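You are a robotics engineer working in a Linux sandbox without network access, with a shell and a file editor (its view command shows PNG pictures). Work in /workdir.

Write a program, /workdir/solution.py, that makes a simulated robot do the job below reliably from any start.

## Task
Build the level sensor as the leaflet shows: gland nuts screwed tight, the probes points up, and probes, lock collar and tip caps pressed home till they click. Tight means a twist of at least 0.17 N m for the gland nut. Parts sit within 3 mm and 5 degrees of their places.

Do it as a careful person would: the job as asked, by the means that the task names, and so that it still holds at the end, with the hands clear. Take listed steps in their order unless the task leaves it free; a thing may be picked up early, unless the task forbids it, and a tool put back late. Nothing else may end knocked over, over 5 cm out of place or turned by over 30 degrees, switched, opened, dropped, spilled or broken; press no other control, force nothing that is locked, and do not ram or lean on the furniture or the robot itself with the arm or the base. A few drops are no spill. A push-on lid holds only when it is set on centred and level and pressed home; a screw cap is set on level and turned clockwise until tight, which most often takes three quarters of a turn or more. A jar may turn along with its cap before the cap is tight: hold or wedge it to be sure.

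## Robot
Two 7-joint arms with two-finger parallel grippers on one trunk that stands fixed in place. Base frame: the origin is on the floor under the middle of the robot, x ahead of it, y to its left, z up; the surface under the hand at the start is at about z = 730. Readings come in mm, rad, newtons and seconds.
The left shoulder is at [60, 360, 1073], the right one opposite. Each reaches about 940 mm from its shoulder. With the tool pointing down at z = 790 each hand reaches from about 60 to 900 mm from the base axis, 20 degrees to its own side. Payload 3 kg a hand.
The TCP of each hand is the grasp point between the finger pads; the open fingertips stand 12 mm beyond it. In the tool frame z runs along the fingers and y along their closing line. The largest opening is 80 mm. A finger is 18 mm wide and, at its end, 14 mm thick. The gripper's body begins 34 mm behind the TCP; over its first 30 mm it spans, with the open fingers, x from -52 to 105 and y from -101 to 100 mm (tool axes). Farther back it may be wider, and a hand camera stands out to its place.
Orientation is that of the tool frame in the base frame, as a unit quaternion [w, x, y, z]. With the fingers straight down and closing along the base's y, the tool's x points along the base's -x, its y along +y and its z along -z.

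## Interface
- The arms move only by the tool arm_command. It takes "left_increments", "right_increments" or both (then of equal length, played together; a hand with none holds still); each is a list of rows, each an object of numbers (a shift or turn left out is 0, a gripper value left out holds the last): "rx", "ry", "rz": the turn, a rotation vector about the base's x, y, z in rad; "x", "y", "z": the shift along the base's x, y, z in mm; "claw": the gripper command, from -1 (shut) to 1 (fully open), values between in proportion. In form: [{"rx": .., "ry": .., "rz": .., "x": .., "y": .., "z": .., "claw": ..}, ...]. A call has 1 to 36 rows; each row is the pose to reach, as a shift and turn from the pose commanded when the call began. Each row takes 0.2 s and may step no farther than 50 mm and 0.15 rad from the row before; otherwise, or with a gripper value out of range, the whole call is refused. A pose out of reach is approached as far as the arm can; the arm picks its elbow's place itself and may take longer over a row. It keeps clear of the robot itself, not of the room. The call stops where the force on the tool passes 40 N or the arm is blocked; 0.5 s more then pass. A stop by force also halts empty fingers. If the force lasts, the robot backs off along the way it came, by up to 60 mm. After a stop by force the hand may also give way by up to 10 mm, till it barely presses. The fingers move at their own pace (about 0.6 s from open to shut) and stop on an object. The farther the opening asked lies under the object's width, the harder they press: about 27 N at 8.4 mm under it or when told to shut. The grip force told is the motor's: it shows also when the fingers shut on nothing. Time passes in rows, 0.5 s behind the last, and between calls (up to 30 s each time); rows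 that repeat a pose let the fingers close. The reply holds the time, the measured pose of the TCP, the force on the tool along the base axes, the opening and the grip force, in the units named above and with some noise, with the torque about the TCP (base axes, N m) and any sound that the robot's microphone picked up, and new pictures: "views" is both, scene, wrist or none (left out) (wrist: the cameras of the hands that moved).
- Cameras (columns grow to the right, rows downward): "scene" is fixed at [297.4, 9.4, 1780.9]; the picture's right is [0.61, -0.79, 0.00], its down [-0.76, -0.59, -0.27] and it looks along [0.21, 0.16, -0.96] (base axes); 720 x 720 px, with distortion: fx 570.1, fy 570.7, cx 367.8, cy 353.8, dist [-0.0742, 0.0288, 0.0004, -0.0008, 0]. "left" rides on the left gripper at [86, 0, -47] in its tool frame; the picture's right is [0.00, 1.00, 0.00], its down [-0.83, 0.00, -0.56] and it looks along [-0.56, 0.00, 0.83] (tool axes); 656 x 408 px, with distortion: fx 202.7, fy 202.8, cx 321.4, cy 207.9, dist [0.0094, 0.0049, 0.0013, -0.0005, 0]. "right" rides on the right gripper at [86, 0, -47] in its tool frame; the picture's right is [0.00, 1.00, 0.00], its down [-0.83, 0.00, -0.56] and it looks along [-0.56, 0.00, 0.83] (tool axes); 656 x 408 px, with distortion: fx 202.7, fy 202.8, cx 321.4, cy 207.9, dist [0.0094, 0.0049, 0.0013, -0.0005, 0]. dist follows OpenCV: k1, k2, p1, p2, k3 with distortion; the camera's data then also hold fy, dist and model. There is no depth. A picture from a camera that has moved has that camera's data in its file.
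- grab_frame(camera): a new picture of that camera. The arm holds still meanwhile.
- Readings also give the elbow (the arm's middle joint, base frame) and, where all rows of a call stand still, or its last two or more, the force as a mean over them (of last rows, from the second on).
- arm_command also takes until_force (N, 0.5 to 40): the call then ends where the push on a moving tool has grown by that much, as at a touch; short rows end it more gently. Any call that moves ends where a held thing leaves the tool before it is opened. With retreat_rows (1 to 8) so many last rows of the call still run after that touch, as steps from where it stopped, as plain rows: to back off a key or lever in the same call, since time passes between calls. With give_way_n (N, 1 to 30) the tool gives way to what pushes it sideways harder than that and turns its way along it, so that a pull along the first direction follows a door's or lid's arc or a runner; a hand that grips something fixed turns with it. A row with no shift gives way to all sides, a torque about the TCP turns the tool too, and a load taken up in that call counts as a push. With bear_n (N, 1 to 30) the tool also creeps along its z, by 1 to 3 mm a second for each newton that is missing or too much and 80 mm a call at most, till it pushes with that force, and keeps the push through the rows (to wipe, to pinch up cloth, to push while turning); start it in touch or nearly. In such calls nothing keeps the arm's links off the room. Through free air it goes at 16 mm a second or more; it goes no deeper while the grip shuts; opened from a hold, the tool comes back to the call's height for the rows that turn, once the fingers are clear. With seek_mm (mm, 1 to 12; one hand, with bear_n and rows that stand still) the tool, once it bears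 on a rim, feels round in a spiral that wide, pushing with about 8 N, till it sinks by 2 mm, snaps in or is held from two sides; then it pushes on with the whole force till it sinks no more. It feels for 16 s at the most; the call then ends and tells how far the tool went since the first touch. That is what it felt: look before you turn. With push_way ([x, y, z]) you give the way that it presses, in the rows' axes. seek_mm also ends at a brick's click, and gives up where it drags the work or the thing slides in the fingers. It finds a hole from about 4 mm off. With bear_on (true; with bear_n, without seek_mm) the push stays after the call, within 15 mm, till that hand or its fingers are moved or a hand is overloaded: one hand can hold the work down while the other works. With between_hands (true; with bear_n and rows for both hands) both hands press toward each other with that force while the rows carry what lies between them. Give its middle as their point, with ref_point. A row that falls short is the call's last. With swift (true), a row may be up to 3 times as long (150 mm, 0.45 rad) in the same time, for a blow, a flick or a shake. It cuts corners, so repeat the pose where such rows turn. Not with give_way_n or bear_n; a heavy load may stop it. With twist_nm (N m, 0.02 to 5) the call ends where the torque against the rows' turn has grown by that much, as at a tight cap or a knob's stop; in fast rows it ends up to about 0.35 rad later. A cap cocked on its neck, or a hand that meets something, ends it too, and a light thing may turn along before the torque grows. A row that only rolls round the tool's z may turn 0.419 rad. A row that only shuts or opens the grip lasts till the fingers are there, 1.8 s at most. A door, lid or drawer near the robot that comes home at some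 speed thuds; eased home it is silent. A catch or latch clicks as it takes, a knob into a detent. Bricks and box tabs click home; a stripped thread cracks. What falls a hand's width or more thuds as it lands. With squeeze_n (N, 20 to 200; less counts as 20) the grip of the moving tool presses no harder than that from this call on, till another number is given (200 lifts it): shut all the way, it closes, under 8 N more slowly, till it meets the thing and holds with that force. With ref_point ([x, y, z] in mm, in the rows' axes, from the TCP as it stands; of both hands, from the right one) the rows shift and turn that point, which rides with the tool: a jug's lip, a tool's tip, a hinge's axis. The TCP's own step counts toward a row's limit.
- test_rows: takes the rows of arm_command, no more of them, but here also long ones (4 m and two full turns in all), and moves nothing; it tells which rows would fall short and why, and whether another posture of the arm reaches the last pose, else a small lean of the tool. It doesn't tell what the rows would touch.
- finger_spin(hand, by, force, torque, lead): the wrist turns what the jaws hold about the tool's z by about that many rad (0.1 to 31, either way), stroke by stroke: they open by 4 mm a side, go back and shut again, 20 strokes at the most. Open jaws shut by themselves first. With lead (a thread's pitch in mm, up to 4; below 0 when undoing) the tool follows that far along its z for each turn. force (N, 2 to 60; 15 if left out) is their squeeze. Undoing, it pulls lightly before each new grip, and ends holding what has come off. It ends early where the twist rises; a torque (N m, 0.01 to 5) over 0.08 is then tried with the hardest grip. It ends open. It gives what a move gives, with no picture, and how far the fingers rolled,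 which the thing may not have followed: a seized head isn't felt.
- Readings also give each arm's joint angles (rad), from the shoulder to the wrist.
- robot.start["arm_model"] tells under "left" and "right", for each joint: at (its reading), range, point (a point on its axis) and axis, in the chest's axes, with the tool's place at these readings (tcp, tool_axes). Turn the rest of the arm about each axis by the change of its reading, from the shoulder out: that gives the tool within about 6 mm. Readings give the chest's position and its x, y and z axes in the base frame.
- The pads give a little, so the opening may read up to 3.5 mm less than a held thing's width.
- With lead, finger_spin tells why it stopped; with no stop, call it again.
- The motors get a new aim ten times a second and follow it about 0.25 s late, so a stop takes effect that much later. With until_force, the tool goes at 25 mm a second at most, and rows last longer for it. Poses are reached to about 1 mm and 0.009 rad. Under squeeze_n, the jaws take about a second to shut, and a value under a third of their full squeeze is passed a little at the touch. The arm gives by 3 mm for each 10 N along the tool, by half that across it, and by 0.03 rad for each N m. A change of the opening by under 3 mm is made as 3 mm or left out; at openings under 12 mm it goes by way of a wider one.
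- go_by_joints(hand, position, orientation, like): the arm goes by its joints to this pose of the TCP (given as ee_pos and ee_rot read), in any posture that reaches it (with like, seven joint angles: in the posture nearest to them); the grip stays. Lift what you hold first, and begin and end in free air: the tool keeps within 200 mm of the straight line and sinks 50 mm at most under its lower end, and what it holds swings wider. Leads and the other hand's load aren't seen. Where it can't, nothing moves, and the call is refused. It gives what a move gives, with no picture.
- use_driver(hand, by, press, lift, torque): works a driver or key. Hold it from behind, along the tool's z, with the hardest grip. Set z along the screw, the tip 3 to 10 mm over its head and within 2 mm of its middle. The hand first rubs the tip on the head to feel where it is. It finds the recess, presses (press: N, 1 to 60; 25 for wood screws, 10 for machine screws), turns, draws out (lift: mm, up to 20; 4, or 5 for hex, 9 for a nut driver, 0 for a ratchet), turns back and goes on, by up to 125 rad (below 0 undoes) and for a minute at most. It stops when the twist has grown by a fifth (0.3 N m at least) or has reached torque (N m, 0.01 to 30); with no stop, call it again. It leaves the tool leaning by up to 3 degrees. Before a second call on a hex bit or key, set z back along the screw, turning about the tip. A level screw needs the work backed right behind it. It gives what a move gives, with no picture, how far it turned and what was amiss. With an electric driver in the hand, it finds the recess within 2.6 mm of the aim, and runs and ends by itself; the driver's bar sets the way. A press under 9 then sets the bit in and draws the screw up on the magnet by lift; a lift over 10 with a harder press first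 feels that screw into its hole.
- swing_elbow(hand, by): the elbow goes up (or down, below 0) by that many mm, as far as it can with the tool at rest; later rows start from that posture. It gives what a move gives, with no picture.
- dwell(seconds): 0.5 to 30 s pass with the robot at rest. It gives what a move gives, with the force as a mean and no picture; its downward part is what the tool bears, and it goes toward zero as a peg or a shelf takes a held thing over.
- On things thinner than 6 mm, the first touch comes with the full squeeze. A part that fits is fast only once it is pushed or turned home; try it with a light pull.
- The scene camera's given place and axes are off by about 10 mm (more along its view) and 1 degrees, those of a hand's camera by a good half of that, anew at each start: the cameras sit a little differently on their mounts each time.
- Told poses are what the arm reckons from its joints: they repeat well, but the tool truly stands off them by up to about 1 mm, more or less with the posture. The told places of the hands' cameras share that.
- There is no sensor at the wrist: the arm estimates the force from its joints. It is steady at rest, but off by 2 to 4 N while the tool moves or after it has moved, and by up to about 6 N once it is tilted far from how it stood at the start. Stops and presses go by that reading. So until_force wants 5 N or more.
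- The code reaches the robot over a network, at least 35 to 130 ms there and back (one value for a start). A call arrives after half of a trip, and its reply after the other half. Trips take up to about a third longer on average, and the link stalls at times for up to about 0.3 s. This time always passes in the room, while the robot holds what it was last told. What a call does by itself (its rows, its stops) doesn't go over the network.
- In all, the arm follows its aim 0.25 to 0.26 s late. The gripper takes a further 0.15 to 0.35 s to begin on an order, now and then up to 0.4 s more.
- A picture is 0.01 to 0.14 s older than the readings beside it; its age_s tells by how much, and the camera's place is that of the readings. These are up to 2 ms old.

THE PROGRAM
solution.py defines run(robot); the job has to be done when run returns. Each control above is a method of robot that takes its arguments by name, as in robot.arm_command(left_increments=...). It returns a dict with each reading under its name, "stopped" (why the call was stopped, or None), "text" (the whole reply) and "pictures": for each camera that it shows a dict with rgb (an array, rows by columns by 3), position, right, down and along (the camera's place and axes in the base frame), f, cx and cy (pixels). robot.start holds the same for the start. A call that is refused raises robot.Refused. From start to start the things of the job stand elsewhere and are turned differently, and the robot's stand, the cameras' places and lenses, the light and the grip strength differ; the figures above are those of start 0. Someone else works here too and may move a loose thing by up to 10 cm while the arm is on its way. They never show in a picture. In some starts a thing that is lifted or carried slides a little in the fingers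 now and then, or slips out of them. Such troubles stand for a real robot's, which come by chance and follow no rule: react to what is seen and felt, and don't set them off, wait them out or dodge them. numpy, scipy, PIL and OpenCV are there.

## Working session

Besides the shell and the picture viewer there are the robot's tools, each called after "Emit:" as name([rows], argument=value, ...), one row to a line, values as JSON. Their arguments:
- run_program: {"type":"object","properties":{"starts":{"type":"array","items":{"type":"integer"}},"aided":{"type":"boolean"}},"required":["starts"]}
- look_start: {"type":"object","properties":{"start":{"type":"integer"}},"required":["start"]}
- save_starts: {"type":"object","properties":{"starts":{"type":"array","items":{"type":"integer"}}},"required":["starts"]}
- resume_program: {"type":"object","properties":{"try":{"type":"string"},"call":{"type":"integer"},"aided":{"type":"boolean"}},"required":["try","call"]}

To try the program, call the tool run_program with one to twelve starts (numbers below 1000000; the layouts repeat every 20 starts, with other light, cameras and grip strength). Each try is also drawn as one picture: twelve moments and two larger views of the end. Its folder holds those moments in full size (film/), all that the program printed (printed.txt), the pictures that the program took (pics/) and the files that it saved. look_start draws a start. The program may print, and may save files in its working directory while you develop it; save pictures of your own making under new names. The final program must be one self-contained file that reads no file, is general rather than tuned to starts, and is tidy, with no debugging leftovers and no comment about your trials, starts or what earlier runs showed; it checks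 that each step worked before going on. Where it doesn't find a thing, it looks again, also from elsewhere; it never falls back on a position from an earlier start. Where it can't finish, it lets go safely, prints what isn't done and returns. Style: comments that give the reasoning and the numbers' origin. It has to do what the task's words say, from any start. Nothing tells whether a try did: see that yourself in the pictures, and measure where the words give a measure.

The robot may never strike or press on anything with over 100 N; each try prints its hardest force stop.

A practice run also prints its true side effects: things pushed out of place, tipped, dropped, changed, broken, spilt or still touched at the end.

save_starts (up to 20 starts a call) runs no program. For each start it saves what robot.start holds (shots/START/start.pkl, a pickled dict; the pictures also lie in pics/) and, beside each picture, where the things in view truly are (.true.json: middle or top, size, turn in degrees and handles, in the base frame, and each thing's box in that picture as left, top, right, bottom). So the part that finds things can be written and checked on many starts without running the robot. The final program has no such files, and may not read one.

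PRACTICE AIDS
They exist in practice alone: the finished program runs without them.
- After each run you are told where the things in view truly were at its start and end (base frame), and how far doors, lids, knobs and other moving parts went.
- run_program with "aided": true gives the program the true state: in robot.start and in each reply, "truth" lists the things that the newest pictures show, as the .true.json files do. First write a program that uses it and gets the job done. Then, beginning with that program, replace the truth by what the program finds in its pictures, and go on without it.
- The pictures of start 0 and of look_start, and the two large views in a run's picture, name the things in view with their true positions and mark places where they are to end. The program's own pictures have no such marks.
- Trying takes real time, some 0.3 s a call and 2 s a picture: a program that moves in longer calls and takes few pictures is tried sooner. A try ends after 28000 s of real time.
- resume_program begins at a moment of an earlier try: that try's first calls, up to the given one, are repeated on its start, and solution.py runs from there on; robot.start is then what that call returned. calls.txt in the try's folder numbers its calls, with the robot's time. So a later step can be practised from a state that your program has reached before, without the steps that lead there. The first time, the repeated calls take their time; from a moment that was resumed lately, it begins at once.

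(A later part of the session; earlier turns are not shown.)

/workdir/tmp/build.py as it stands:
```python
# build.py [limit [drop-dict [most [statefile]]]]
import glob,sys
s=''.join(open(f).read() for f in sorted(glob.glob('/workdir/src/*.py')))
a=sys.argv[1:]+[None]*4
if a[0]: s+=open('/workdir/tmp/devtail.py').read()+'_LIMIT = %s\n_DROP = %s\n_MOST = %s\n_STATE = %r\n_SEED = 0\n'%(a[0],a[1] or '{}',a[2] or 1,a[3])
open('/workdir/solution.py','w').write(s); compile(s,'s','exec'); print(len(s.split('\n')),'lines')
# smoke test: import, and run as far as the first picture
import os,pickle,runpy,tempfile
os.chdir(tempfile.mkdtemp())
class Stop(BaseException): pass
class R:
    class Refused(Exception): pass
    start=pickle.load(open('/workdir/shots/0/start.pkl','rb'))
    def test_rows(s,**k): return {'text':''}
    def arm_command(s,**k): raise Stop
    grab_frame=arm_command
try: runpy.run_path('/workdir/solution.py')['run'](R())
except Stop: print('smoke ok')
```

Emit:
run_program(starts=[107,118,120,122,103,101,104,106,111,113,115,117], aided=true)

```text
start 107: the program ran to its end; ended at 1741 s after 1100 calls; force stops 2, the hardest at 40 N; side effects: none; picture: runs/032_start107/film.png
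truly, at the start (base frame, mm): sensor head middle [510.0, 305.0, 762.0], turned 70.0 degrees; flange gasket middle [393.0, 565.0, 753.0], turned -90.0 degrees; mounting plate middle [465.0, 565.0, 753.0], turned -90.0 degrees; yellow sleeve middle [545.0, -90.0, 800.0], turned -90.0 degrees; red sleeve middle [545.0, -145.0, 800.0], turned -90.0 degrees; green sleeve middle [545.0, -35.0, 800.0], turned -90.0 degrees; spacer bar middle [475.0, -15.0, 755.0], turned -90.0 degrees; gland nut middle [313.0, -38.0, 739.0], turned -74.0 degrees; ground probe middle [540.0, 650.0, 842.0], turned -90.0 degrees; tip cap middle [354.0, -90.0, 745.0], turned -95.0 degrees; gland nut middle [624.0, -5.0, 739.0], turned -14.0 degrees; ground probe middle [539.0, 600.0, 842.0], turned -90.0 degrees; tip cap middle [507.0, -167.0, 745.0], turned 19.0 degrees; gland nut middle [344.0, -160.0, 748.0], turned 103.0 degrees; ground probe middle [540.0, 550.0, 842.0], turned -90.0 degrees; tip cap middle [574.0, -148.0, 745.0], turned -175.0 degrees
truly, at the end (base frame, mm): sensor head middle [431.0, 216.0, 762.0], turned 0.0 degrees; flange gasket middle [421.0, 217.0, 776.0], turned 0.0 degrees; mounting plate middle [423.0, 216.0, 780.0], turned 1.0 degrees; yellow sleeve middle [376.0, 217.0, 862.0], turned -50.0 degrees; red sleeve middle [422.0, 217.0, 862.0], turned -51.0 degrees; green sleeve middle [468.0, 216.0, 862.0], turned -125.0 degrees; spacer bar middle [422.0, 216.0, 927.0], turned -1.0 degrees; gland nut middle [468.0, 216.0, 792.0], turned -102.0 degrees; ground probe middle [376.0, 216.0, 866.0], turned -180.0 degrees; tip cap middle [468.0, 216.0, 960.0], turned -18.0 degrees; gland nut middle [422.0, 216.0, 792.0], turned 47.0 degrees; tip cap middle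 [422.0, 216.0, 960.0], turned 54.0 degrees; gland nut middle [376.0, 216.0, 792.0], turned 142.0 degrees; ground probe middle [468.0, 216.0, 865.0], turned -161.0 degrees; tip cap middle [376.0, 216.0, 960.0], turned -88.0 degrees; lock collar middle [422.0, 216.0, 938.0], turned 139.0 degrees
Trying again: the lock collar in the middle did not click.
Trying again: the tip cap on the outer stud did not click.
Trying again: the tip cap on the outer stud did not click.
Trying again: the tip cap slipped out of the fingers.
The level sensor is built.

start 118: the program ran to its end; ended at 1984 s after 1074 calls; force stops 0; side effects: none; picture: runs/032_start118/film.png
truly, at the start (base frame, mm): sensor head middle [625.0, 140.0, 762.0], turned 25.0 degrees; flange gasket middle [543.0, 515.0, 753.0], turned -90.0 degrees; mounting plate middle [615.0, 515.0, 753.0], turned -90.0 degrees; yellow sleeve middle [695.0, -140.0, 800.0], turned -90.0 degrees; red sleeve middle [695.0, -195.0, 800.0], turned -90.0 degrees; green sleeve middle [695.0, -85.0, 800.0], turned -90.0 degrees; spacer bar middle [625.0, -65.0, 755.0], turned -90.0 degrees; gland nut middle [744.0, 14.0, 744.0], turned -176.0 degrees; ground probe middle [690.0, 600.0, 842.0], turned -90.0 degrees; tip cap middle [527.0, -152.0, 745.0], turned 168.0 degrees; gland nut middle [563.0, 15.0, 748.0], turned 119.0 degrees; ground probe middle [690.0, 550.0, 842.0], turned -90.0 degrees; tip cap middle [492.0, -214.0, 745.0], turned 10.0 degrees; gland nut middle [502.0, -94.0, 748.0], turned -70.0 degrees; ground probe middle [690.0, 500.0, 842.0], turned -90.0 degrees; tip cap middle [637.0, -239.0, 736.0], turned 97.0 degrees
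truly, at the end (base frame, mm): sensor head middle [528.0, 140.0, 762.0], turned -1.0 degrees; flange gasket middle [519.0, 141.0, 776.0], turned -1.0 degrees; mounting plate middle [519.0, 141.0, 780.0], turned -1.0 degrees; yellow sleeve middle [473.0, 141.0, 862.0], turned -50.0 degrees; red sleeve middle [519.0, 140.0, 862.0], turned -50.0 degrees; green sleeve middle [565.0, 140.0, 862.0], turned -115.0 degrees; spacer bar middle [519.0, 140.0, 927.0], turned 0.0 degrees; gland nut middle [473.0, 141.0, 792.0], turned -90.0 degrees; ground probe middle [473.0, 141.0, 865.0], turned -145.0 degrees; tip cap middle [565.0, 139.0, 960.0], turned -22.0 degrees; gland nut middle [565.0, 139.0, 792.0], turned 120.0 degrees; ground probe middle [519.0, 140.0, 865.0], turned -162.0 degrees; tip cap middle [519.0, 140.0, 960.0], turned -50.0 degrees; gland nut middle [519.0, 140.0, 792.0], turned -51.0 degrees; ground probe middle [565.0, 139.0, 865.0], turned -139.0 degrees; tip cap middle [473.0, 141.0, 960.0], turned -71.0 degrees
Trying again: the gland nut is not where it was.
Trying again: the lock collar in the middle did not click.
Trying again: the lock collar in the middle did not click.
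Trying again: the tip cap in the middle has jammed on its probe.
Trying again: the tip cap on the outer stud has jammed on its probe.
The level sensor is built.

start 120: the program ran to its end; ended at 2164 s after 1317 calls; force stops 1, the hardest at 40 N; side effects: none; picture: runs/032_start120/film.png
truly, at the start (base frame, mm): sensor head middle [614.0, 274.0, 762.0], turned -13.0 degrees; flange gasket middle [491.0, 619.0, 753.0], turned -92.0 degrees; mounting plate middle [563.0, 617.0, 753.0], turned -92.0 degrees; yellow sleeve middle [645.0, -40.0, 800.0], turned -90.0 degrees; red sleeve middle [645.0, -95.0, 800.0], turned -90.0 degrees; green sleeve middle [645.0, 15.0, 800.0], turned -90.0 degrees; spacer bar middle [575.0, 35.0, 755.0], turned -90.0 degrees; gland nut middle [528.0, 70.0, 748.0], turned 132.0 degrees; ground probe middle [640.0, 699.0, 842.0], turned -92.0 degrees; tip cap middle [483.0, -65.0, 750.0], turned -90.0 degrees; gland nut middle [728.0, 63.0, 739.0], turned -113.0 degrees; ground probe middle [639.0, 649.0, 842.0], turned -92.0 degrees; tip cap middle [473.0, -143.0, 736.0], turned -89.0 degrees; gland nut middle [702.0, -39.0, 742.0], turned -87.0 degrees; ground probe middle [637.0, 599.0, 842.0], turned -92.0 degrees; tip cap middle [612.0, -118.0, 745.0], turned 35.0 degrees
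truly, at the end (base frame, mm): sensor head middle [476.0, 190.0, 762.0], turned -6.0 degrees; flange gasket middle [466.0, 191.0, 776.0], turned -6.0 degrees; mounting plate middle [466.0, 191.0, 780.0], turned -5.0 degrees; yellow sleeve middle [421.0, 196.0, 862.0], turned -56.0 degrees; red sleeve middle [466.0, 191.0, 862.0], turned -45.0 degrees; green sleeve middle [512.0, 187.0, 862.0], turned -45.0 degrees; spacer bar middle [466.0, 191.0, 927.0], turned -6.0 degrees; gland nut middle [512.0, 187.0, 792.0], turned 81.0 degrees; ground probe middle [420.0, 196.0, 865.0], turned -173.0 degrees; tip cap middle [512.0, 187.0, 960.0], turned -95.0 degrees; gland nut middle [466.0, 191.0, 792.0], turned -87.0 degrees; tip cap middle [420.0, 196.0, 960.0], turned -116.0 degrees; gland nut middle [420.0, 196.0, 792.0], turned -154.0 degrees; ground probe middle [512.0, 187.0, 865.0], turned -157.0 degrees; tip cap middle [466.0, 191.0, 960.0], turned -113.0 degrees; lock collar middle [466.0, 191.0, 938.0], turned -86.0 degrees
Trying again: the spacer bar slipped out of the fingers.
Trying again: the lock collar in the middle did not click.
Trying again: the lock collar in the middle did not click.
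Trying again: the lock collar slipped out of the fingers.
Trying again: the lock collar in the middle did not click.
Trying again: the lock collar in the middle did not click.
Trying again: the right arm found no way to where it has to go.
Trying again: the right arm found no way to where it has to go.
Trying again: the tip cap slipped out of the fingers.
The level sensor is built.

start 122: the program ran to its end; ended at 2280 s after 1544 calls; force stops 0; side effects: none; picture: runs/032_start122/film.png
truly, at the start (base frame, mm): sensor head middle [574.0, 221.0, 762.0], turned 107.0 degrees; flange gasket middle [493.0, 565.0, 753.0], turned -90.0 degrees; mounting plate middle [565.0, 565.0, 753.0], turned -90.0 degrees; yellow sleeve middle [645.0, -90.0, 800.0], turned -90.0 degrees; red sleeve middle [645.0, -145.0, 800.0], turned -90.0 degrees; green sleeve middle [645.0, -35.0, 800.0], turned -90.0 degrees; spacer bar middle [575.0, -15.0, 755.0], turned -90.0 degrees; gland nut middle [657.0, 35.0, 748.0], turned 75.0 degrees; ground probe middle [639.0, 650.0, 842.0], turned -90.0 degrees; tip cap middle [527.0, -119.0, 745.0], turned -25.0 degrees; gland nut middle [491.0, 16.0, 748.0], turned -109.0 degrees; ground probe middle [639.0, 600.0, 842.0], turned -90.0 degrees; tip cap middle [521.0, -188.0, 740.0], turned -84.0 degrees; gland nut middle [700.0, -146.0, 742.0], turned 94.0 degrees; ground probe middle [639.0, 550.0, 842.0], turned -90.0 degrees; tip cap middle [465.0, -65.0, 745.0], turned 7.0 degrees
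truly, at the end (base frame, mm): sensor head middle [459.0, 177.0, 762.0], turned -179.0 degrees; flange gasket middle [467.0, 178.0, 776.0], turned 1.0 degrees; mounting plate middle [469.0, 177.0, 780.0], turned 2.0 degrees; yellow sleeve middle [514.0, 178.0, 862.0], turned -39.0 degrees; red sleeve middle [468.0, 178.0, 862.0], turned -33.0 degrees; green sleeve middle [422.0, 177.0, 862.0], turned -47.0 degrees; spacer bar middle [469.0, 178.0, 927.0], turned 1.0 degrees; gland nut middle [468.0, 177.0, 792.0], turned 66.0 degrees; ground probe middle [514.0, 178.0, 866.0], turned 103.0 degrees; tip cap middle [422.0, 177.0, 960.0], turned 176.0 degrees; gland nut middle [422.0, 177.0, 792.0], turned -125.0 degrees; tip cap middle [469.0, 178.0, 960.0], turned -75.0 degrees; gland nut middle [514.0, 178.0, 792.0], turned -138.0 degrees; ground probe middle [422.0, 177.0, 865.0], turned -147.0 degrees; tip cap middle [514.0, 178.0, 960.0], turned -89.0 degrees; lock collar middle [468.0, 177.0, 938.0], turned -25.0 degrees
Trying again: the gland nut slipped out of the fingers.
Trying again: the probe slipped out of the fingers.
Trying again: the lock collar in the middle did not click.
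Trying again: the lock collar in the middle did not click.
Trying again: the lock collar in the middle has jammed on its probe.
Trying again: the tip cap is no longer where it was.
Trying again: the tip cap at the cable gland has jammed on its probe.
Trying again: the tip cap is not where it was.
Not done: a click fit that was heard to come loose.

start 103: the program ran to its end; ended at 2225 s after 1462 calls; force stops 1, the hardest at 40 N; side effects: none; picture: runs/032_start103/film.png
truly, at the start (base frame, mm): sensor head middle [666.0, 179.0, 762.0], turned 1.0 degrees; flange gasket middle [493.0, 465.0, 753.0], turned -90.0 degrees; mounting plate middle [565.0, 465.0, 753.0], turned -90.0 degrees; yellow sleeve middle [640.0, -186.0, 800.0], turned -87.0 degrees; red sleeve middle [642.0, -241.0, 800.0], turned -87.0 degrees; green sleeve middle [637.0, -132.0, 800.0], turned -87.0 degrees; spacer bar middle [566.0, -115.0, 755.0], turned -87.0 degrees; gland nut middle [485.0, -133.0, 748.0], turned -78.0 degrees; ground probe middle [639.0, 550.0, 842.0], turned -90.0 degrees; tip cap middle [673.0, -197.0, 745.0], turned 100.0 degrees; gland nut middle [710.0, -53.0, 739.0], turned 26.0 degrees; ground probe middle [640.0, 500.0, 842.0], turned -90.0 degrees; tip cap middle [395.0, -267.0, 736.0], turned -29.0 degrees; gland nut middle [599.0, -269.0, 748.0], turned -109.0 degrees; ground probe middle [640.0, 450.0, 842.0], turned -90.0 degrees; tip cap middle [406.0, -191.0, 736.0], turned 179.0 degrees
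truly, at the end (base frame, mm): sensor head middle [480.0, 108.0, 762.0], turned 0.0 degrees; flange gasket middle [471.0, 107.0, 776.0], turned 1.0 degrees; mounting plate middle [471.0, 108.0, 780.0], turned 0.0 degrees; yellow sleeve middle [425.0, 107.0, 862.0], turned -45.0 degrees; red sleeve middle [471.0, 108.0, 862.0], turned -18.0 degrees; green sleeve middle [517.0, 108.0, 862.0], turned -37.0 degrees; spacer bar middle [471.0, 108.0, 927.0], turned 1.0 degrees; gland nut middle [517.0, 108.0, 792.0], turned -118.0 degrees; ground probe middle [425.0, 107.0, 865.0], turned -139.0 degrees; tip cap middle [517.0, 108.0, 960.0], turned 33.0 degrees; gland nut middle [471.0, 108.0, 792.0], turned 115.0 degrees; tip cap middle [471.0, 108.0, 960.0], turned 49.0 degrees; gland nut middle [425.0, 107.0, 792.0], turned -35.0 degrees; ground probe middle [517.0, 108.0, 865.0], turned -143.0 degrees; tip cap middle [425.0, 107.0, 960.0], turned -161.0 degrees; lock collar middle [471.0, 108.0, 938.0], turned 55.0 degrees
Trying again: the lock collar in the middle has jammed on its probe.
Trying again: the tip cap at the cable gland has jammed on its probe.
Trying again: the probe is no longer where it was.
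Trying again: a probe is nowhere to be seen.
Trying again: the tip cap on the outer stud has jammed on its probe.
The level sensor is built.

start 101: the program ran to its end; ended at 2061 s after 1369 calls; force stops 0; side effects: lp nut1 on the floor; picture: runs/032_start101/film.png
truly, at the start (base frame, mm): sensor head middle [709.0, 312.0, 762.0], turned 134.0 degrees; flange gasket middle [543.0, 615.0, 753.0], turned -90.0 degrees; mounting plate middle [615.0, 615.0, 753.0], turned -90.0 degrees; yellow sleeve middle [695.0, -40.0, 800.0], turned -90.0 degrees; red sleeve middle [695.0, -95.0, 800.0], turned -90.0 degrees; green sleeve middle [695.0, 15.0, 800.0], turned -90.0 degrees; spacer bar middle [625.0, 35.0, 755.0], turned -90.0 degrees; gland nut middle [478.0, 83.0, 748.0], turned 16.0 degrees; ground probe middle [689.0, 700.0, 842.0], turned -90.0 degrees; tip cap middle [576.0, -28.0, 745.0], turned 7.0 degrees; gland nut middle [714.0, 60.0, 748.0], turned 98.0 degrees; ground probe middle [689.0, 650.0, 842.0], turned -90.0 degrees; tip cap middle [731.0, -141.0, 736.0], turned -96.0 degrees; gland nut middle [639.0, -145.0, 742.0], turned -180.0 degrees; ground probe middle [689.0, 600.0, 842.0], turned -90.0 degrees; tip cap middle [452.0, -82.0, 736.0], turned 124.0 degrees
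truly, at the end (base frame, mm): sensor head middle [509.0, 187.0, 762.0], turned 175.0 degrees; flange gasket middle [518.0, 186.0, 776.0], turned -5.0 degrees; mounting plate middle [519.0, 186.0, 780.0], turned -4.0 degrees; yellow sleeve middle [695.0, -40.0, 800.0], turned -90.0 degrees; red sleeve middle [695.0, -95.0, 800.0], turned -90.0 degrees; green sleeve middle [695.0, 15.0, 800.0], turned -90.0 degrees; spacer bar middle [625.0, 35.0, 755.0], turned -90.0 degrees; ground probe middle [690.0, 700.0, 842.0], turned -90.0 degrees; tip cap middle [579.0, -27.0, 745.0], turned 24.0 degrees; gland nut middle [473.0, 190.0, 792.0], turned 53.0 degrees; ground probe middle [690.0, 650.0, 842.0], turned -90.0 degrees; tip cap middle [731.0, -141.0, 736.0], turned -96.0 degrees; gland nut middle [519.0, 186.0, 792.0], turned -104.0 degrees; ground probe middle [689.0, 600.0, 842.0], turned -90.0 degrees; tip cap middle [452.0, -82.0, 736.0], turned 124.0 degrees; lock collar middle [542.0, -58.0, 744.0], turned 3.0 degrees
Trying again: the gland nut slipped out of the fingers.
Trying again: the gland nut slipped out of the fingers.
Trying again: a gland nut is nowhere to be seen.
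Trying again: a gland nut is nowhere to be seen.
Trying again: a gland nut is nowhere to be seen.
Trying again: a gland nut is nowhere to be seen.
Trying again: a gland nut is nowhere to be seen.
Not done: gland nut on the outer stud; probe at the cable gland; probe in the middle; probe on the outer stud; yellow sleeve on the outer stud; red sleeve in the middle; green sleeve at the cable gland; spacer bar; lock collar in the middle; tip cap at the cable gland; tip cap in the middle; tip cap on the outer stud.

start 104: the program ran to its end; ended at 1543 s after 894 calls; force stops 0; side effects: none; picture: runs/032_start104/film.png
truly, at the start (base frame, mm): sensor head middle [625.0, 45.0, 762.0], turned 172.0 degrees; flange gasket middle [493.0, 415.0, 753.0], turned -90.0 degrees; mounting plate middle [565.0, 415.0, 753.0], turned -90.0 degrees; yellow sleeve middle [645.0, -240.0, 800.0], turned -90.0 degrees; red sleeve middle [645.0, -295.0, 800.0], turned -90.0 degrees; green sleeve middle [645.0, -185.0, 800.0], turned -90.0 degrees; spacer bar middle [575.0, -165.0, 755.0], turned -90.0 degrees; gland nut middle [521.0, -56.0, 739.0], turned -13.0 degrees; ground probe middle [639.0, 500.0, 842.0], turned -90.0 degrees; tip cap middle [512.0, -260.0, 745.0], turned -56.0 degrees; gland nut middle [416.0, -162.0, 744.0], turned 76.0 degrees; ground probe middle [639.0, 450.0, 842.0], turned -90.0 degrees; tip cap middle [430.0, -249.0, 745.0], turned -107.0 degrees; gland nut middle [586.0, -311.0, 748.0], turned -85.0 degrees; ground probe middle [639.0, 400.0, 842.0], turned -90.0 degrees; tip cap middle [628.0, -343.0, 736.0], turned -87.0 degrees
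truly, at the end (base frame, mm): sensor head middle [464.0, 129.0, 762.0], turned 179.0 degrees; flange gasket middle [473.0, 128.0, 776.0], turned 0.0 degrees; mounting plate middle [474.0, 128.0, 780.0], turned 0.0 degrees; yellow sleeve middle [519.0, 128.0, 862.0], turned -21.0 degrees; red sleeve middle [473.0, 128.0, 862.0], turned -31.0 degrees; green sleeve middle [427.0, 129.0, 862.0], turned -26.0 degrees; spacer bar middle [473.0, 128.0, 927.0], turned -1.0 degrees; gland nut middle [427.0, 129.0, 792.0], turned -12.0 degrees; ground probe middle [519.0, 128.0, 865.0], turned -151.0 degrees; tip cap middle [473.0, 128.0, 960.0], turned 13.0 degrees; gland nut middle [473.0, 128.0, 792.0], turned -158.0 degrees; ground probe middle [473.0, 128.0, 865.0], turned -150.0 degrees; tip cap middle [427.0, 129.0, 960.0], turned -180.0 degrees; gland nut middle [519.0, 128.0, 792.0], turned 7.0 degrees; ground probe middle [427.0, 129.0, 865.0], turned -139.0 degrees; tip cap middle [519.0, 128.0, 960.0], turned -70.0 degrees
The level sensor is built.

start 106: the program ran to its end; ended at 1668 s after 1018 calls; force stops 0; side effects: none; picture: runs/032_start106/film.png
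truly, at the start (base frame, mm): sensor head middle [410.0, 139.0, 762.0], turned 84.0 degrees; flange gasket middle [393.0, 465.0, 753.0], turned -90.0 degrees; mounting plate middle [465.0, 465.0, 753.0], turned -90.0 degrees; yellow sleeve middle [545.0, -190.0, 800.0], turned -90.0 degrees; red sleeve middle [545.0, -245.0, 800.0], turned -90.0 degrees; green sleeve middle [545.0, -135.0, 800.0], turned -90.0 degrees; spacer bar middle [475.0, -115.0, 755.0], turned -90.0 degrees; gland nut middle [637.0, -41.0, 739.0], turned 3.0 degrees; ground probe middle [540.0, 550.0, 842.0], turned -90.0 degrees; tip cap middle [363.0, -220.0, 745.0], turned -149.0 degrees; gland nut middle [307.0, -91.0, 739.0], turned 115.0 degrees; ground probe middle [539.0, 500.0, 842.0], turned -90.0 degrees; tip cap middle [480.0, -269.0, 745.0], turned 59.0 degrees; gland nut middle [328.0, -252.0, 748.0], turned -90.0 degrees; ground probe middle [540.0, 450.0, 842.0], turned -90.0 degrees; tip cap middle [514.0, -157.0, 745.0], turned 95.0 degrees
truly, at the end (base frame, mm): sensor head middle [430.0, 111.0, 762.0], turned 0.0 degrees; mounting plate middle [421.0, 111.0, 780.0], turned 1.0 degrees; yellow sleeve middle [375.0, 111.0, 862.0], turned -49.0 degrees; red sleeve middle [420.0, 111.0, 862.0], turned -30.0 degrees; green sleeve middle [467.0, 112.0, 862.0], turned -30.0 degrees; spacer bar middle [421.0, 111.0, 927.0], turned 0.0 degrees; gland nut middle [420.0, 111.0, 792.0], turned -27.0 degrees; ground probe middle [374.0, 111.0, 865.0], turned -149.0 degrees; tip cap middle [466.0, 112.0, 960.0], turned -5.0 degrees; gland nut middle [466.0, 112.0, 792.0], turned 15.0 degrees; tip cap middle [420.0, 111.0, 960.0], turned -106.0 degrees; gland nut middle [374.0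, 111.0, 792.0], turned -151.0 degrees; tip cap middle [374.0, 111.0, 960.0], turned 160.0 degrees; lock collar middle [420.0, 111.0, 938.0], turned 52.0 degrees; rod board middle [455.0, 465.0, 751.0], turned -90.0 degrees; sleeve board middle [455.0, -155.0, 754.0], turned -90.0 degrees
Trying again: the lock collar in the middle did not click.
Trying again: the tip cap at the cable gland has jammed on its probe.
Trying again: the tip cap in the middle has jammed on its probe.
The level sensor is built.

start 111: the program ran to its end; ended at 1168 s after 659 calls; force stops 21, the hardest at 62 N; side effects: lp rod1 is still touched; lp rod2 is still touched; picture: runs/032_start111/film.png
truly, at the start (base frame, mm): sensor head middle [639.0, 162.0, 762.0], turned -38.0 degrees; flange gasket middle [493.0, 515.0, 753.0], turned -90.0 degrees; mounting plate middle [565.0, 515.0, 753.0], turned -90.0 degrees; yellow sleeve middle [645.0, -140.0, 800.0], turned -90.0 degrees; red sleeve middle [645.0, -195.0, 800.0], turned -90.0 degrees; green sleeve middle [645.0, -85.0, 800.0], turned -90.0 degrees; spacer bar middle [575.0, -65.0, 755.0], turned -90.0 degrees; gland nut middle [506.0, -7.0, 748.0], turned -37.0 degrees; ground probe middle [639.0, 600.0, 842.0], turned -90.0 degrees; tip cap middle [535.0, -153.0, 745.0], turned -30.0 degrees; gland nut middle [446.0, -34.0, 748.0], turned 112.0 degrees; ground probe middle [639.0, 550.0, 842.0], turned -90.0 degrees; tip cap middle [384.0, -176.0, 736.0], turned 162.0 degrees; gland nut middle [695.0, -161.0, 744.0], turned -21.0 degrees; ground probe middle [639.0, 500.0, 842.0], turned -90.0 degrees; tip cap middle [622.0, -252.0, 736.0], turned 153.0 degrees
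truly, at the end (base frame, mm): sensor head middle [744.0, 254.0, 762.0], turned 5.0 degrees; mounting plate middle [734.0, 253.0, 780.0], turned 6.0 degrees; yellow sleeve middle [645.0, -140.0, 800.0], turned -90.0 degrees; red sleeve middle [645.0, -195.0, 800.0], turned -90.0 degrees; green sleeve middle [645.0, -85.0, 800.0], turned -90.0 degrees; spacer bar middle [575.0, -65.0, 755.0], turned -90.0 degrees; gland nut middle [781.0, 257.0, 792.0], turned 0.0 degrees; ground probe middle [737.0, 254.0, 865.0], turned -147.0 degrees; tip cap middle [535.0, -153.0, 745.0], turned -30.0 degrees; gland nut middle [735.0, 253.0, 792.0], turned 149.0 degrees; ground probe middle [775.0, 249.0, 867.0], turned -162.0 degrees; tip cap middle [384.0, -176.0, 736.0], turned 162.0 degrees; gland nut middle [689.0, 248.0, 792.0], turned -144.0 degrees; ground probe middle [780.0, 258.0, 867.0], turned -141.0 degrees; tip cap middle [622.0, -252.0, 736.0], turned 153.0 degrees; lock collar middle [575.0, -163.0, 744.0], turned -90.0 degrees
se is now the measured one.
Trying again: the left arm was stopped: stopped in row 3 (left hand): the force on the tool passed its limit at 45 N (the readings are from after the stop); the commanded pose is now the measured one.
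Trying again: the left arm was stopped: stopped in row 4 (left hand): the force on the tool passed its limit at 56 N (the readings are from after the stop); the commanded pose is now the measured one.
Trying again: the left arm was stopped: stopped in row 4 (left hand): the force on the tool passed its limit at 52 N (the readings are from after the stop); the commanded pose is now the measured one.
Trying again: the left arm was stopped: stopped in row 4 (left hand): the force on the tool passed its limit at 57 N (the readings are from after the stop); the commanded pose is now the measured one.
Trying again: the left arm was stopped: stopped in row 4 (left hand): the force on the tool passed its limit at 59 N (the readings are from after the stop); the commanded pose is now the measured one.
Trying again: the left arm was stopped: stopped in row 4 (left hand): the force on the tool passed its limit at 61 N (the readings are from after the stop); the commanded pose is now the measured one.
Trying again: the left arm was stopped: stopped in row 4 (left hand): the force on the tool passed its limit at 45 N (the readings are from after the stop); the commanded pose is now the measured one.
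Trying again: the left arm was stopped: stopped in row 4 (left hand): the force on the tool passed its limit at 52 N (the readings are from after the stop); the commanded pose is now the measured one.
Trying again: the left arm was stopped: stopped in row 4 (left hand): the force on the tool passed its limit at 56 N (the readings are from after the stop); the commanded pose is now the measured one.
Trying again: the left arm was stopped: stopped in row 4 (left hand): the force on the tool passed its limit at 44 N (the readings are from after the stop); the commanded pose is now the measured one.
Could not clear the left hand: the left arm was stopped: stopped in row 4 (left hand): the force on the tool passed its limit at 46 N (the readings are from after the stop); the commanded pose is now the measured one.
Not done: probe on the outer stud; yellow sleeve on the outer stud; red sleeve in the middle; green sleeve at the cable gland; spacer bar; lock collar in the middle; tip cap at the cable gland; tip cap in the middle; tip cap on the outer stud.

start 113: the program ran to its end; ended at 1944 s after 1229 calls; force stops 0; side effects: none; picture: runs/032_start113/film.png
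truly, at the start (base frame, mm): sensor head middle [514.0, 194.0, 762.0], turned 3.0 degrees; flange gasket middle [393.0, 515.0, 753.0], turned -90.0 degrees; mounting plate middle [465.0, 515.0, 753.0], turned -90.0 degrees; yellow sleeve middle [545.0, -140.0, 800.0], turned -90.0 degrees; red sleeve middle [545.0, -195.0, 800.0], turned -90.0 degrees; green sleeve middle [545.0, -85.0, 800.0], turned -90.0 degrees; spacer bar middle [475.0, -65.0, 755.0], turned -90.0 degrees; gland nut middle [421.0, -81.0, 748.0], turned 0.0 degrees; ground probe middle [539.0, 600.0, 842.0], turned -90.0 degrees; tip cap middle [415.0, -161.0, 745.0], turned 80.0 degrees; gland nut middle [434.0, -10.0, 748.0], turned 9.0 degrees; ground probe middle [539.0, 550.0, 842.0], turned -90.0 degrees; tip cap middle [443.0, -239.0, 740.0], turned -91.0 degrees; gland nut middle [339.0, -199.0, 748.0], turned 150.0 degrees; ground probe middle [539.0, 500.0, 842.0], turned -90.0 degrees; tip cap middle [604.0, -112.0, 736.0], turned -9.0 degrees
truly, at the end (base frame, mm): sensor head middle [430.0, 172.0, 762.0], turned -1.0 degrees; flange gasket middle [420.0, 173.0, 776.0], turned -1.0 degrees; mounting plate middle [420.0, 173.0, 780.0], turned -1.0 degrees; yellow sleeve middle [375.0, 173.0, 862.0], turned -125.0 degrees; red sleeve middle [421.0, 172.0, 862.0], turned -32.0 degrees; green sleeve middle [467.0, 172.0, 862.0], turned -60.0 degrees; spacer bar middle [421.0, 172.0, 927.0], turned -1.0 degrees; gland nut middle [421.0, 172.0, 792.0], turned 2.0 degrees; ground probe middle [375.0, 173.0, 865.0], turned -170.0 degrees; tip cap middle [467.0, 172.0, 960.0], turned -82.0 degrees; gland nut middle [467.0, 172.0, 792.0], turned 60.0 degrees; ground probe middle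 [421.0, 173.0, 866.0], turned -168.0 degrees; tip cap middle [421.0, 172.0, 960.0], turned -79.0 degrees; gland nut middle [375.0, 173.0, 792.0], turned 128.0 degrees; ground probe middle [467.0, 172.0, 865.0], turned -136.0 degrees; tip cap middle [375.0, 173.0, 960.0], turned 112.0 degrees
Trying again: the lock collar in the middle did not click.
Trying again: the lock collar in the middle has jammed on its probe.
Trying again: the tip cap at the cable gland has jammed on its probe.
Trying again: the tip cap is no longer where it was.
The level sensor is built.

start 115: the program ran to its end; ended at 2469 s after 1540 calls; force stops 1, the hardest at 40 N; side effects: none; picture: runs/032_start115/film.png
truly, at the start (base frame, mm): sensor head middle [648.0, 229.0, 762.0], turned 40.0 degrees; flange gasket middle [543.0, 465.0, 753.0], turned -90.0 degrees; mounting plate middle [615.0, 465.0, 753.0], turned -90.0 degrees; yellow sleeve middle [695.0, -190.0, 800.0], turned -90.0 degrees; red sleeve middle [695.0, -245.0, 800.0], turned -90.0 degrees; green sleeve middle [695.0, -135.0, 800.0], turned -90.0 degrees; spacer bar middle [625.0, -115.0, 755.0], turned -90.0 degrees; gland nut middle [456.0, -41.0, 739.0], turned 98.0 degrees; ground probe middle [689.0, 550.0, 842.0], turned -90.0 degrees; tip cap middle [589.0, -217.0, 745.0], turned 17.0 degrees; gland nut middle [734.0, -134.0, 748.0], turned 23.0 degrees; ground probe middle [689.0, 500.0, 842.0], turned -90.0 degrees; tip cap middle [753.0, -208.0, 736.0], turned 13.0 degrees; gland nut middle [491.0, -173.0, 748.0], turned -15.0 degrees; ground probe middle [689.0, 450.0, 842.0], turned -90.0 degrees; tip cap middle [622.0, -235.0, 745.0], turned -56.0 degrees
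truly, at the end (base frame, mm): sensor head middle [531.0, 137.0, 762.0], turned -1.0 degrees; flange gasket middle [522.0, 137.0, 776.0], turned 0.0 degrees; mounting plate middle [522.0, 137.0, 780.0], turned 0.0 degrees; yellow sleeve middle [476.0, 137.0, 862.0], turned -15.0 degrees; red sleeve middle [522.0, 137.0, 862.0], turned -20.0 degrees; green sleeve middle [568.0, 136.0, 862.0], turned 1.0 degrees; spacer bar middle [522.0, 137.0, 927.0], turned 0.0 degrees; gland nut middle [567.0, 137.0, 792.0], turned 163.0 degrees; ground probe middle [475.0, 137.0, 865.0], turned -140.0 degrees; tip cap middle [567.0, 137.0, 960.0], turned -89.0 degrees; gland nut middle [475.0, 137.0, 792.0], turned 122.0 degrees; tip cap middle [475.0, 137.0, 960.0], turned -27.0 degrees; gland nut middle [521.0, 137.0, 792.0], turned -35.0 degrees; ground probe middle [568.0, 137.0, 865.0], turned -139.0 degrees; tip cap middle [521.0, 137.0, 960.0], turned 54.0 degrees; lock collar middle [521.0, 137.0, 938.0], turned -82.0 degrees
Trying again: the gland nut slipped out of the fingers.
Trying again: the gland nut was hard to get at.
Trying again: the tip cap in the middle did not click.
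Trying again: the tip cap in the middle did not go in.
Trying again: the tip cap is no longer where it was.
Trying again: the tip cap in the middle has jammed on its probe.
Trying again: the tip cap on the outer stud did not click.
Trying again: the tip cap on the outer stud did not click.
Trying again: the tip cap on the outer stud did not click.
The level sensor is built.

start 117: the program ran to its end; ended at 1641 s after 901 calls; force stops 0; side effects: none; picture: runs/032_start117/film.png
truly, at the start (base frame, mm): sensor head middle [608.0, 250.0, 762.0], turned -146.0 degrees; flange gasket middle [548.0, 575.0, 753.0], turned -95.0 degrees; mounting plate middle [620.0, 568.0, 753.0], turned -95.0 degrees; yellow sleeve middle [695.0, -90.0, 800.0], turned -90.0 degrees; red sleeve middle [695.0, -145.0, 800.0], turned -90.0 degrees; green sleeve middle [695.0, -35.0, 800.0], turned -90.0 degrees; spacer bar middle [625.0, -15.0, 755.0], turned -90.0 degrees; gland nut middle [783.0, 42.0, 739.0], turned -159.0 degrees; ground probe middle [702.0, 646.0, 842.0], turned -95.0 degrees; tip cap middle [533.0, -115.0, 750.0], turned -90.0 degrees; gland nut middle [464.0, 4.0, 743.0], turned 21.0 degrees; ground probe middle [697.0, 596.0, 842.0], turned -95.0 degrees; tip cap middle [654.0, -197.0, 736.0], turned -110.0 degrees; gland nut middle [756.0, -70.0, 742.0], turned -96.0 degrees; ground probe middle [693.0, 546.0, 842.0], turned -95.0 degrees; tip cap middle [481.0, -75.0, 745.0], turned 100.0 degrees
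truly, at the end (base frame, mm): sensor head middle [515.0, 140.0, 762.0], turned 179.0 degrees; mounting plate middle [525.0, 140.0, 780.0], turned 0.0 degrees; yellow sleeve middle [570.0, 139.0, 862.0], turned -99.0 degrees; red sleeve middle [524.0, 140.0, 862.0], turned -40.0 degrees; green sleeve middle [479.0, 140.0, 862.0], turned -6.0 degrees; spacer bar middle [524.0, 140.0, 927.0], turned -1.0 degrees; gland nut middle [525.0, 140.0, 792.0], turned -37.0 degrees; ground probe middle [571.0, 139.0, 865.0], turned -174.0 degrees; tip cap middle [525.0, 140.0, 960.0], turned -58.0 degrees; gland nut middle [479.0, 140.0, 792.0], turned -83.0 degrees; ground probe middle [525.0, 140.0, 865.0], turned -159.0 degrees; tip cap middle [571.0, 139.0, 960.0], turned -166.0 degrees; gland nut middle [571.0, 139.0, 792.0], turned 128.0 degrees; ground probe middle [479.0, 141.0, 865.0], turned -135.0 degrees; tip cap middle [479.0, 140.0, 960.0], turned 155.0 degrees; lock collar middle [525.0, 140.0, 938.0], turned -154.0 degrees
The level sensor is built.
```

```bash
cd /workdir && python tmp/build.py >/dev/null && cp tmp/final_028.py solution.py
grep -v "test:" runs/032_start111/log.txt | awk '/STATE 5/{f=1} f' | cut -c1-200 | head -120
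```

```text
 763.4 #347 STATE 5
 763.4 #347 == probe at the cable gland go 0 
 771.4 #352   look v056 left [494.7 174.2 855.6] 0 0 q [ 0.1  0.2  0.3  2.5 -0.1  0.5  0.5]
 774.6 #355   look v057 left [477.4 148.4 856.1] -75 -0 q [-0.   0.2  0.5  2.5 -0.2  0.5 -0.7]
 774.6 #355   track True [470.9 173.3 730. ] 0.4
 779.6 #359   look v058 left [647.1 476.7 958.5] -75 0 q [-0.4  0.3  0.2  2.  -0.1  0.9 -1.4]
 782.7 #362   look v059 left [664.6 501.1 958.3] 0 -0 q [-0.3  0.3  0.1  1.9 -0.   0.9 -0.2]
 787.6 #367   look v060 left [646.3 524.4 958. ] 75 0 q [-0.2  0.3 -0.1  2.   0.   0.9  1. ]
 787.6 #367   best 0.65 probe [639.2 499.7 842.5] t0 err [ 0.2 -0.3  0.5] truetilt 0
 787.6 #367   plan left probe 240 1
 787.6 #367   pick probe [639.2 499.7 842.5] t0 
 795.7 #373   look v061 left [639.3 499.7 945. ] -30 -0 q [-0.3  0.3  0.1  2.  -0.   0.8 -0.7]
 795.7 #373     fit(pick) 0.71 probe d [0.1 0.2 0. ] 
 798.7 #375   take probe [639.5 500.2 842.5] t0 left gap 3.2 stance [639.6 499.6 922.7] -30 -0 0 grip [  1.3   0.  179.7] up -0
 798.7 #375   offer 
 805.8 #380   look v062 left [517.3 173.1 993. ] -90 -0 q [-0.  -0.1  0.4  2.4  0.   0.8 -1.2]
 805.8 #380   regard steady 0.78 z 0.00 free 0.00 dfoot [-0.5 -0.9  0. ] dlean 0.0 err [ 0.4 -0.8 18.8] truetilt 0
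 805.8 #380   track True [470.9 173.3 730. ] 0.4
 812.5 #385   click 
 812.5 #386     arm_command 8 [518.7, 173.7, 967.2] [-2.5, 3.9, -4.7] 2.5 stopped in row 3 (left hand): TOUCH  
 814.7 #387 MISHAP in click the probe at the cable gland did not click
 814.7 #387 == probe at the cable gland go 1 
 814.7 #387   offer 
 817.9 #392   look v063 left [517.9 174.4 992.9] -89 -0 q [-0.  -0.1  0.4  2.4  0.   0.8 -1.2]
 817.9 #392   regard steady 0.81 z 0.00 free 0.00 dfoot [-0.3  0.2  0. ] dlean 0.0 err [ 0.3 -0.7 19.7] truetilt 0
 817.9 #392   track True [470.9 173.3 730. ] 0.4
 824.7 #397   click 
 824.7 #398     arm_command 8 [517.1, 174.1, 966.5] [0.1, 3.2, -5.4] 2.5 stopped in row 3 (left hand): TOUCH snap 
 827.5 #399   release [517.4 174.  966.6] -90 -0
 827.5 #399 == probe at the cable gland go 2 
 831.5 #404   look v064 left [ 470.6  147.9 1020.1] -90 -0 q [ 0.  -0.2  0.4  2.4  0.1  0.9 -1.2]
 834.7 #407   look v065 left [ 495.5  167.2 1019. ] -15 0 q [-0.1 -0.2  0.5  2.4  0.1  0.9  0.1]
 834.7 #407   track True [470.1 173.2 730. ] 0.3
 834.7 #407 DONE probe at the cable gland
 834.7 #407 STATE 6
 834.7 #407 == probe in the middle go 0 
 839.3 #411   look v066 left [664.3 543.8 958.1] -15 0 q [-0.5  0.4  0.2  1.9 -0.1  0.9 -0.5]
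 842.4 #414   look v067 left [639.  526.3 958.4] -90 -0 q [-0.6  0.3  0.3  2.  -0.1  0.9 -1.8]
 845.5 #417   look v068 left [616.4 544.2 957.8] -165 0 q [-0.8  0.3  0.5  2.1 -0.2  0.8 -3.1]
 845.5 #417   best 0.59 probe [637.  550.  842.5] t0 err [-1.  -0.   0.5] truetilt 1
 845.5 #417   plan left probe 246 1
 845.5 #417   pick probe [637.  550.  842.5] t0 
 854.2 #423   look v069 left [637.2 550.1 945.3] -30 0 q [-0.5  0.3  0.2  2.  -0.1  0.8 -0.8]
 854.2 #423     fit(pick) 0.63 probe d [ 0.2 -0.1  0. ] 
 858.2 #426   take probe [637.6 550.6 842.5] t0 left gap 3.2 stance [637.6 550.4 922.9] -30 0 0 grip [ -0.8   0.  179.9] up 0
 858.2 #426   offer 
 859.9 #429     arm_command 0 [573.9, 406.3, 954.8] [-0.2, 1.3, -1.0] 0.0 stopped in row 8 (left hand): the held thing left the tool; the commanded pose is now the measured one  
 863.8 #430 MISHAP in follow the probe slipped out of the fingers
 863.8 #430 == probe in the middle go 1 
 863.8 #430   search probe [574.5 406.8 874.4] t1 
 868.7 #435   look v070 left [ 352.3  403.2 1110.5] 0 0 q [-0.5 -0.9  0.3  2.7  0.2  1.3 -0.4]
 870.8 #438   look v071 right [ 353.1 -146.9 1110. ] -0 0 q [ 0.5 -0.6  0.1  2.5  0.   1.2  0.6]
 875.6 #443   look v072 left [599.6 407.2 978.8] 0 0 q [-0.6  0.1  0.5  2.2 -0.1  0.8 -0. ]
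 878.7 #446   look v073 left [581.1 382.4 979.8] -75 -0 q [-0.6  0.   0.5  2.3 -0.   0.8 -1.3]
 881.8 #449   look v074 left [552.5 393.8 979.2] -150 0 q [-0.6 -0.   0.5  2.4  0.   0.8 -2.7]
 889.4 #452   look v075 left [580.5 431.4 979.2] 75 -0 q [-0.5  0.1  0.4  2.3 -0.   0.8  1.2]
 889.4 #452   best 0.79 probe [550.5 359.9 739.2] t86 err [0.5 0.9 0.2] truetilt 94
 889.4 #452   best 0.48 probe [466.1 210.1 775.5] t90 err [-50.9  36.1 -91.5] truetilt 0
 889.4 #452   best 0.68 probe [538.1 331.7 737.2] t94 err [-11.9 -27.3  -1.8] truetilt 94
 889.4 #452   best 0.36 probe [428.2 211.8 830.8] t122 err [-88.8  37.8 -36.2] truetilt 0
 889.4 #452   best 0.23 probe [456.4 216.5 775.5] t90 err [-60.6  42.5 -91.5] truetilt 0
 889.4 #452   best 0.06 probe [638.9 500.4 842.5] t0 err [ -1.1 -99.6   0.5] truetilt 0
 889.4 #452   best 0.23 probe [622.8 546.9 842.5] t0 err [-17.2 -53.1   0.5] truetilt 0
 889.4 #452   best 0.67 probe [639.6 601.1 842.5] t0 err [-0.4  1.1  0.5] truetilt 0
 889.4 #452   best 0.64 probe [517.7 174.7 871.5] t0 err [0.7 0.7 4.5] truetilt 0
 889.4 #452   best 0.28 probe [471.  169.1 871.5] t0 err [-46.   -4.9   4.5] truetilt 0
 893.4 #455   look v076 left [557.1 383.7 833.7] 75 -0 q [-0.4  0.3  0.3  2.4 -0.2  0.5  1.4]
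 896.6 #458   look v077 left [576.1 360.6 833.6] -0 0 q [-0.6  0.4  0.5  2.3 -0.4  0.5  0.3]
 899.7 #461   look v078 left [557.2 335.7 832.6] -75 -0 q [-0.8  0.4  0.8  2.4 -0.6  0.5 -0.8]
 899.7 #461   best 0.57 probe [550.6 357.5 735.7] t85 err [ 0.6 -1.5 -3.3] truetilt 94
 902.5 #464     swing_elbow 0 [497.5, 244.2, 831.7] [-0.3, 2.2, -0.5] 79.8 None  
 904.8 #466   look v079 left [499.5 245.7 819.2] -120 0 q [-0.5  0.3  0.7  2.5 -0.6  0.4 -1.4]
 913.5 #471   look v080 left [443.  284.5 779.3] -195 0 q [-0.3  0.3  0.4  2.7 -0.7  0.2 -2.7]
 919.2 #476   look v081 left [568.2 435.  780.5] -150 0 q [-0.5  0.5  0.3  2.3 -0.4  0.4 -2.5]
 922.4 #479   look v082 left [597.4 424.3 779.6] -75 0 q [-0.2  0.5  0.1  2.2 -0.1  0.4 -1.4]
 922.4 #479   ends 1.33 probe [550.6 357.5 735.7] t95 err [ 0.6 -1.5 -3.3] truetilt 94 flip
 928.7 #483   look v083 left [ 476.6  148.9 1019.6] -75 -0 q [ 0.  -0.2  0.4  2.4  0.1  0.9 -0.9]
 931.9 #486   look v084 left [ 495.5  173.2 1019.3] 0 -0 q [-0.1 -0.2  0.5  2.4  0.1  0.9  0.3]
 931.9 #486   track True [470.1 173.1 730. ] 0.2
 931.9 #486   found_in None clicks 1 0
 931.9 #486   plan left probe 103 18
 931.9 #486   pick probe [550.6 357.5 735.7] t95 
 942.3 #493     swing_elbow 0 [550.6, 359.5, 819.7] [-0.6, 2.7, 1.6] 15.4 None  
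 944.7 #495   look v085 left [551.  358.1 765. ] 67 -0 q [-0.2  0.5  0.2  2.4 -0.3  0.3  1.4]
 944.7 #495     fit(pick) 0.71 probe d [0.3 2.7 0. ] 
 949.7 #500     arm_command 0 [550.1, 360.9, 742.0] [0.0, 2.4, -0.2] 10.6 stopped in row 1 (left hand): the force on the tool passed its limit at 40 N (the readings are from after the stop); the comma
 951.6 #501 MISHAP in take the fingers did not shut on the probe
 951.6 #501 == probe in the middle go 2 
 959.1 #506   look v086 left [ 487.5  190.5 1019.7] 45 0 q [-0.1 -0.2  0.5  2.4  0.1  0.9  1.1]
 962.3 #509   look v087 left [ 491.   160.9 1020. ] -30 0 q [ 0.1 -0.2  0.4  2.4  0.1  0.9 -0.1]
 962.3 #509   track True [470.2 173.3 730. ] 0.2
 962.3 #509   found_in None clicks 1 0
 966.0 #512   look v088 left [661.3 588.7 957.3] -30 0 q [-0.4  0.4  0.   1.8 -0.   0.9 -0.9]
 969.2 #515   look v089 left [657.2 618.1 958.9] 45 -0 q [-0.3  0.4 -0.2  1.8  0.1  0.9  0.3]
 972.3 #518   look v090 left [627.  623.3 958.6] 120 -0 q [-0.1  0.4 -0.4  1.9  0.2  0.9  1.6]
 972.3 #518   best 0.62 probe [640.1 599.7 842.5] t0 err [ 0.1 -0.3  0.5] truetilt 0
 972.3 #518   plan left probe 240 1
 972.3 #518   pick probe [640.1 599.7 842.5] t0 
 981.4 #524   look v091 left [639.8 599.9 945.4] -20 -0 q [-0.4  0.4 -0.   1.9  0.   0.9 -0.7]
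 981.4 #524     fit(pick) 0.76 probe d [0.2 0.1 0. ] 
 987.4 #529   take probe [640.4 599.9 842.5] t0 left gap 3.2 stance [640.1 599.8 922.9] -20 -0 0 grip [  0.4   0.  179.9] up -0
 987.4 #529   offer 
 995.0 #534   look v092 left [468.8 173.9 992.7] -90 -0 q [ 0.1 -0.2  0.3  2.5  0.1  0.8 -1.2]
 995.0 #534   regard steady 0.82 z 0.00 free 0.00 dfoot [-0.5 -0.3 -0. ] dlean -0.0 err [-0.2 -1.7  0.3] truetilt 0
 995.0 #534   track True [470.2 173.3 730. ] 0.2
1001.8 #539   click 
1003.1 #541     arm_command 16.0 [471.2, 173.1, 946.2] [-0.3, 3.8, 0.8] 3.2 stopped in row 11 (left hand): TOUCH snap 
1006.8 #542   release [470.7 173.9 946.2] -90 -0
1006.8 #542 == probe in the middle go 3 
1010.9 #547   look v093 left [ 470.   148.5 1019.4] -90 -0 q [ 0.1 -0.2  0.4  2.4  0.1  0.9 -1.2]
1014.0 #550   look v094 left [ 494.9  166.8 1019.1] -15 -0 q [-0.  -0.2  0.4  2.4  0.1  0.9  0.1]
1014.0 #550   track True [470.1 173.3 730. ] 0.1
1014.0 #550 DONE probe in the middle
1014.0 #550 STATE 7
1014.0 #550 == probe on the outer stud go 0 
1019.5 #554   look v095 left [575.  353.2 833.7] -15 0 q [-0.2  0.3  0.2  2.3 -0.1  0.5 -0.2]
1022.7 #557   look v096 left [550.8 335.5 832.7] -90 -0 q [-0.4  0.3  0.4  2.4 -0.3  0.5 -1.3]
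1025.8 #560   look v097 left [526.6 353.8 833.4] -165 -0 q [-0.7  0.3  0.7  2.5 -0.5  0.5 -2.5]
1025.8 #560   best 0.56 probe [550.4 359.4 738. ] t95 err [ 0.4 -0.6 -1. ] truetilt 94
1029.4 #564   look v098 left [568.5 437.4 780.8] -150 -0 q [-0.7  0.5  0.5  2.3 -0.6  0.4 -2.4]
```

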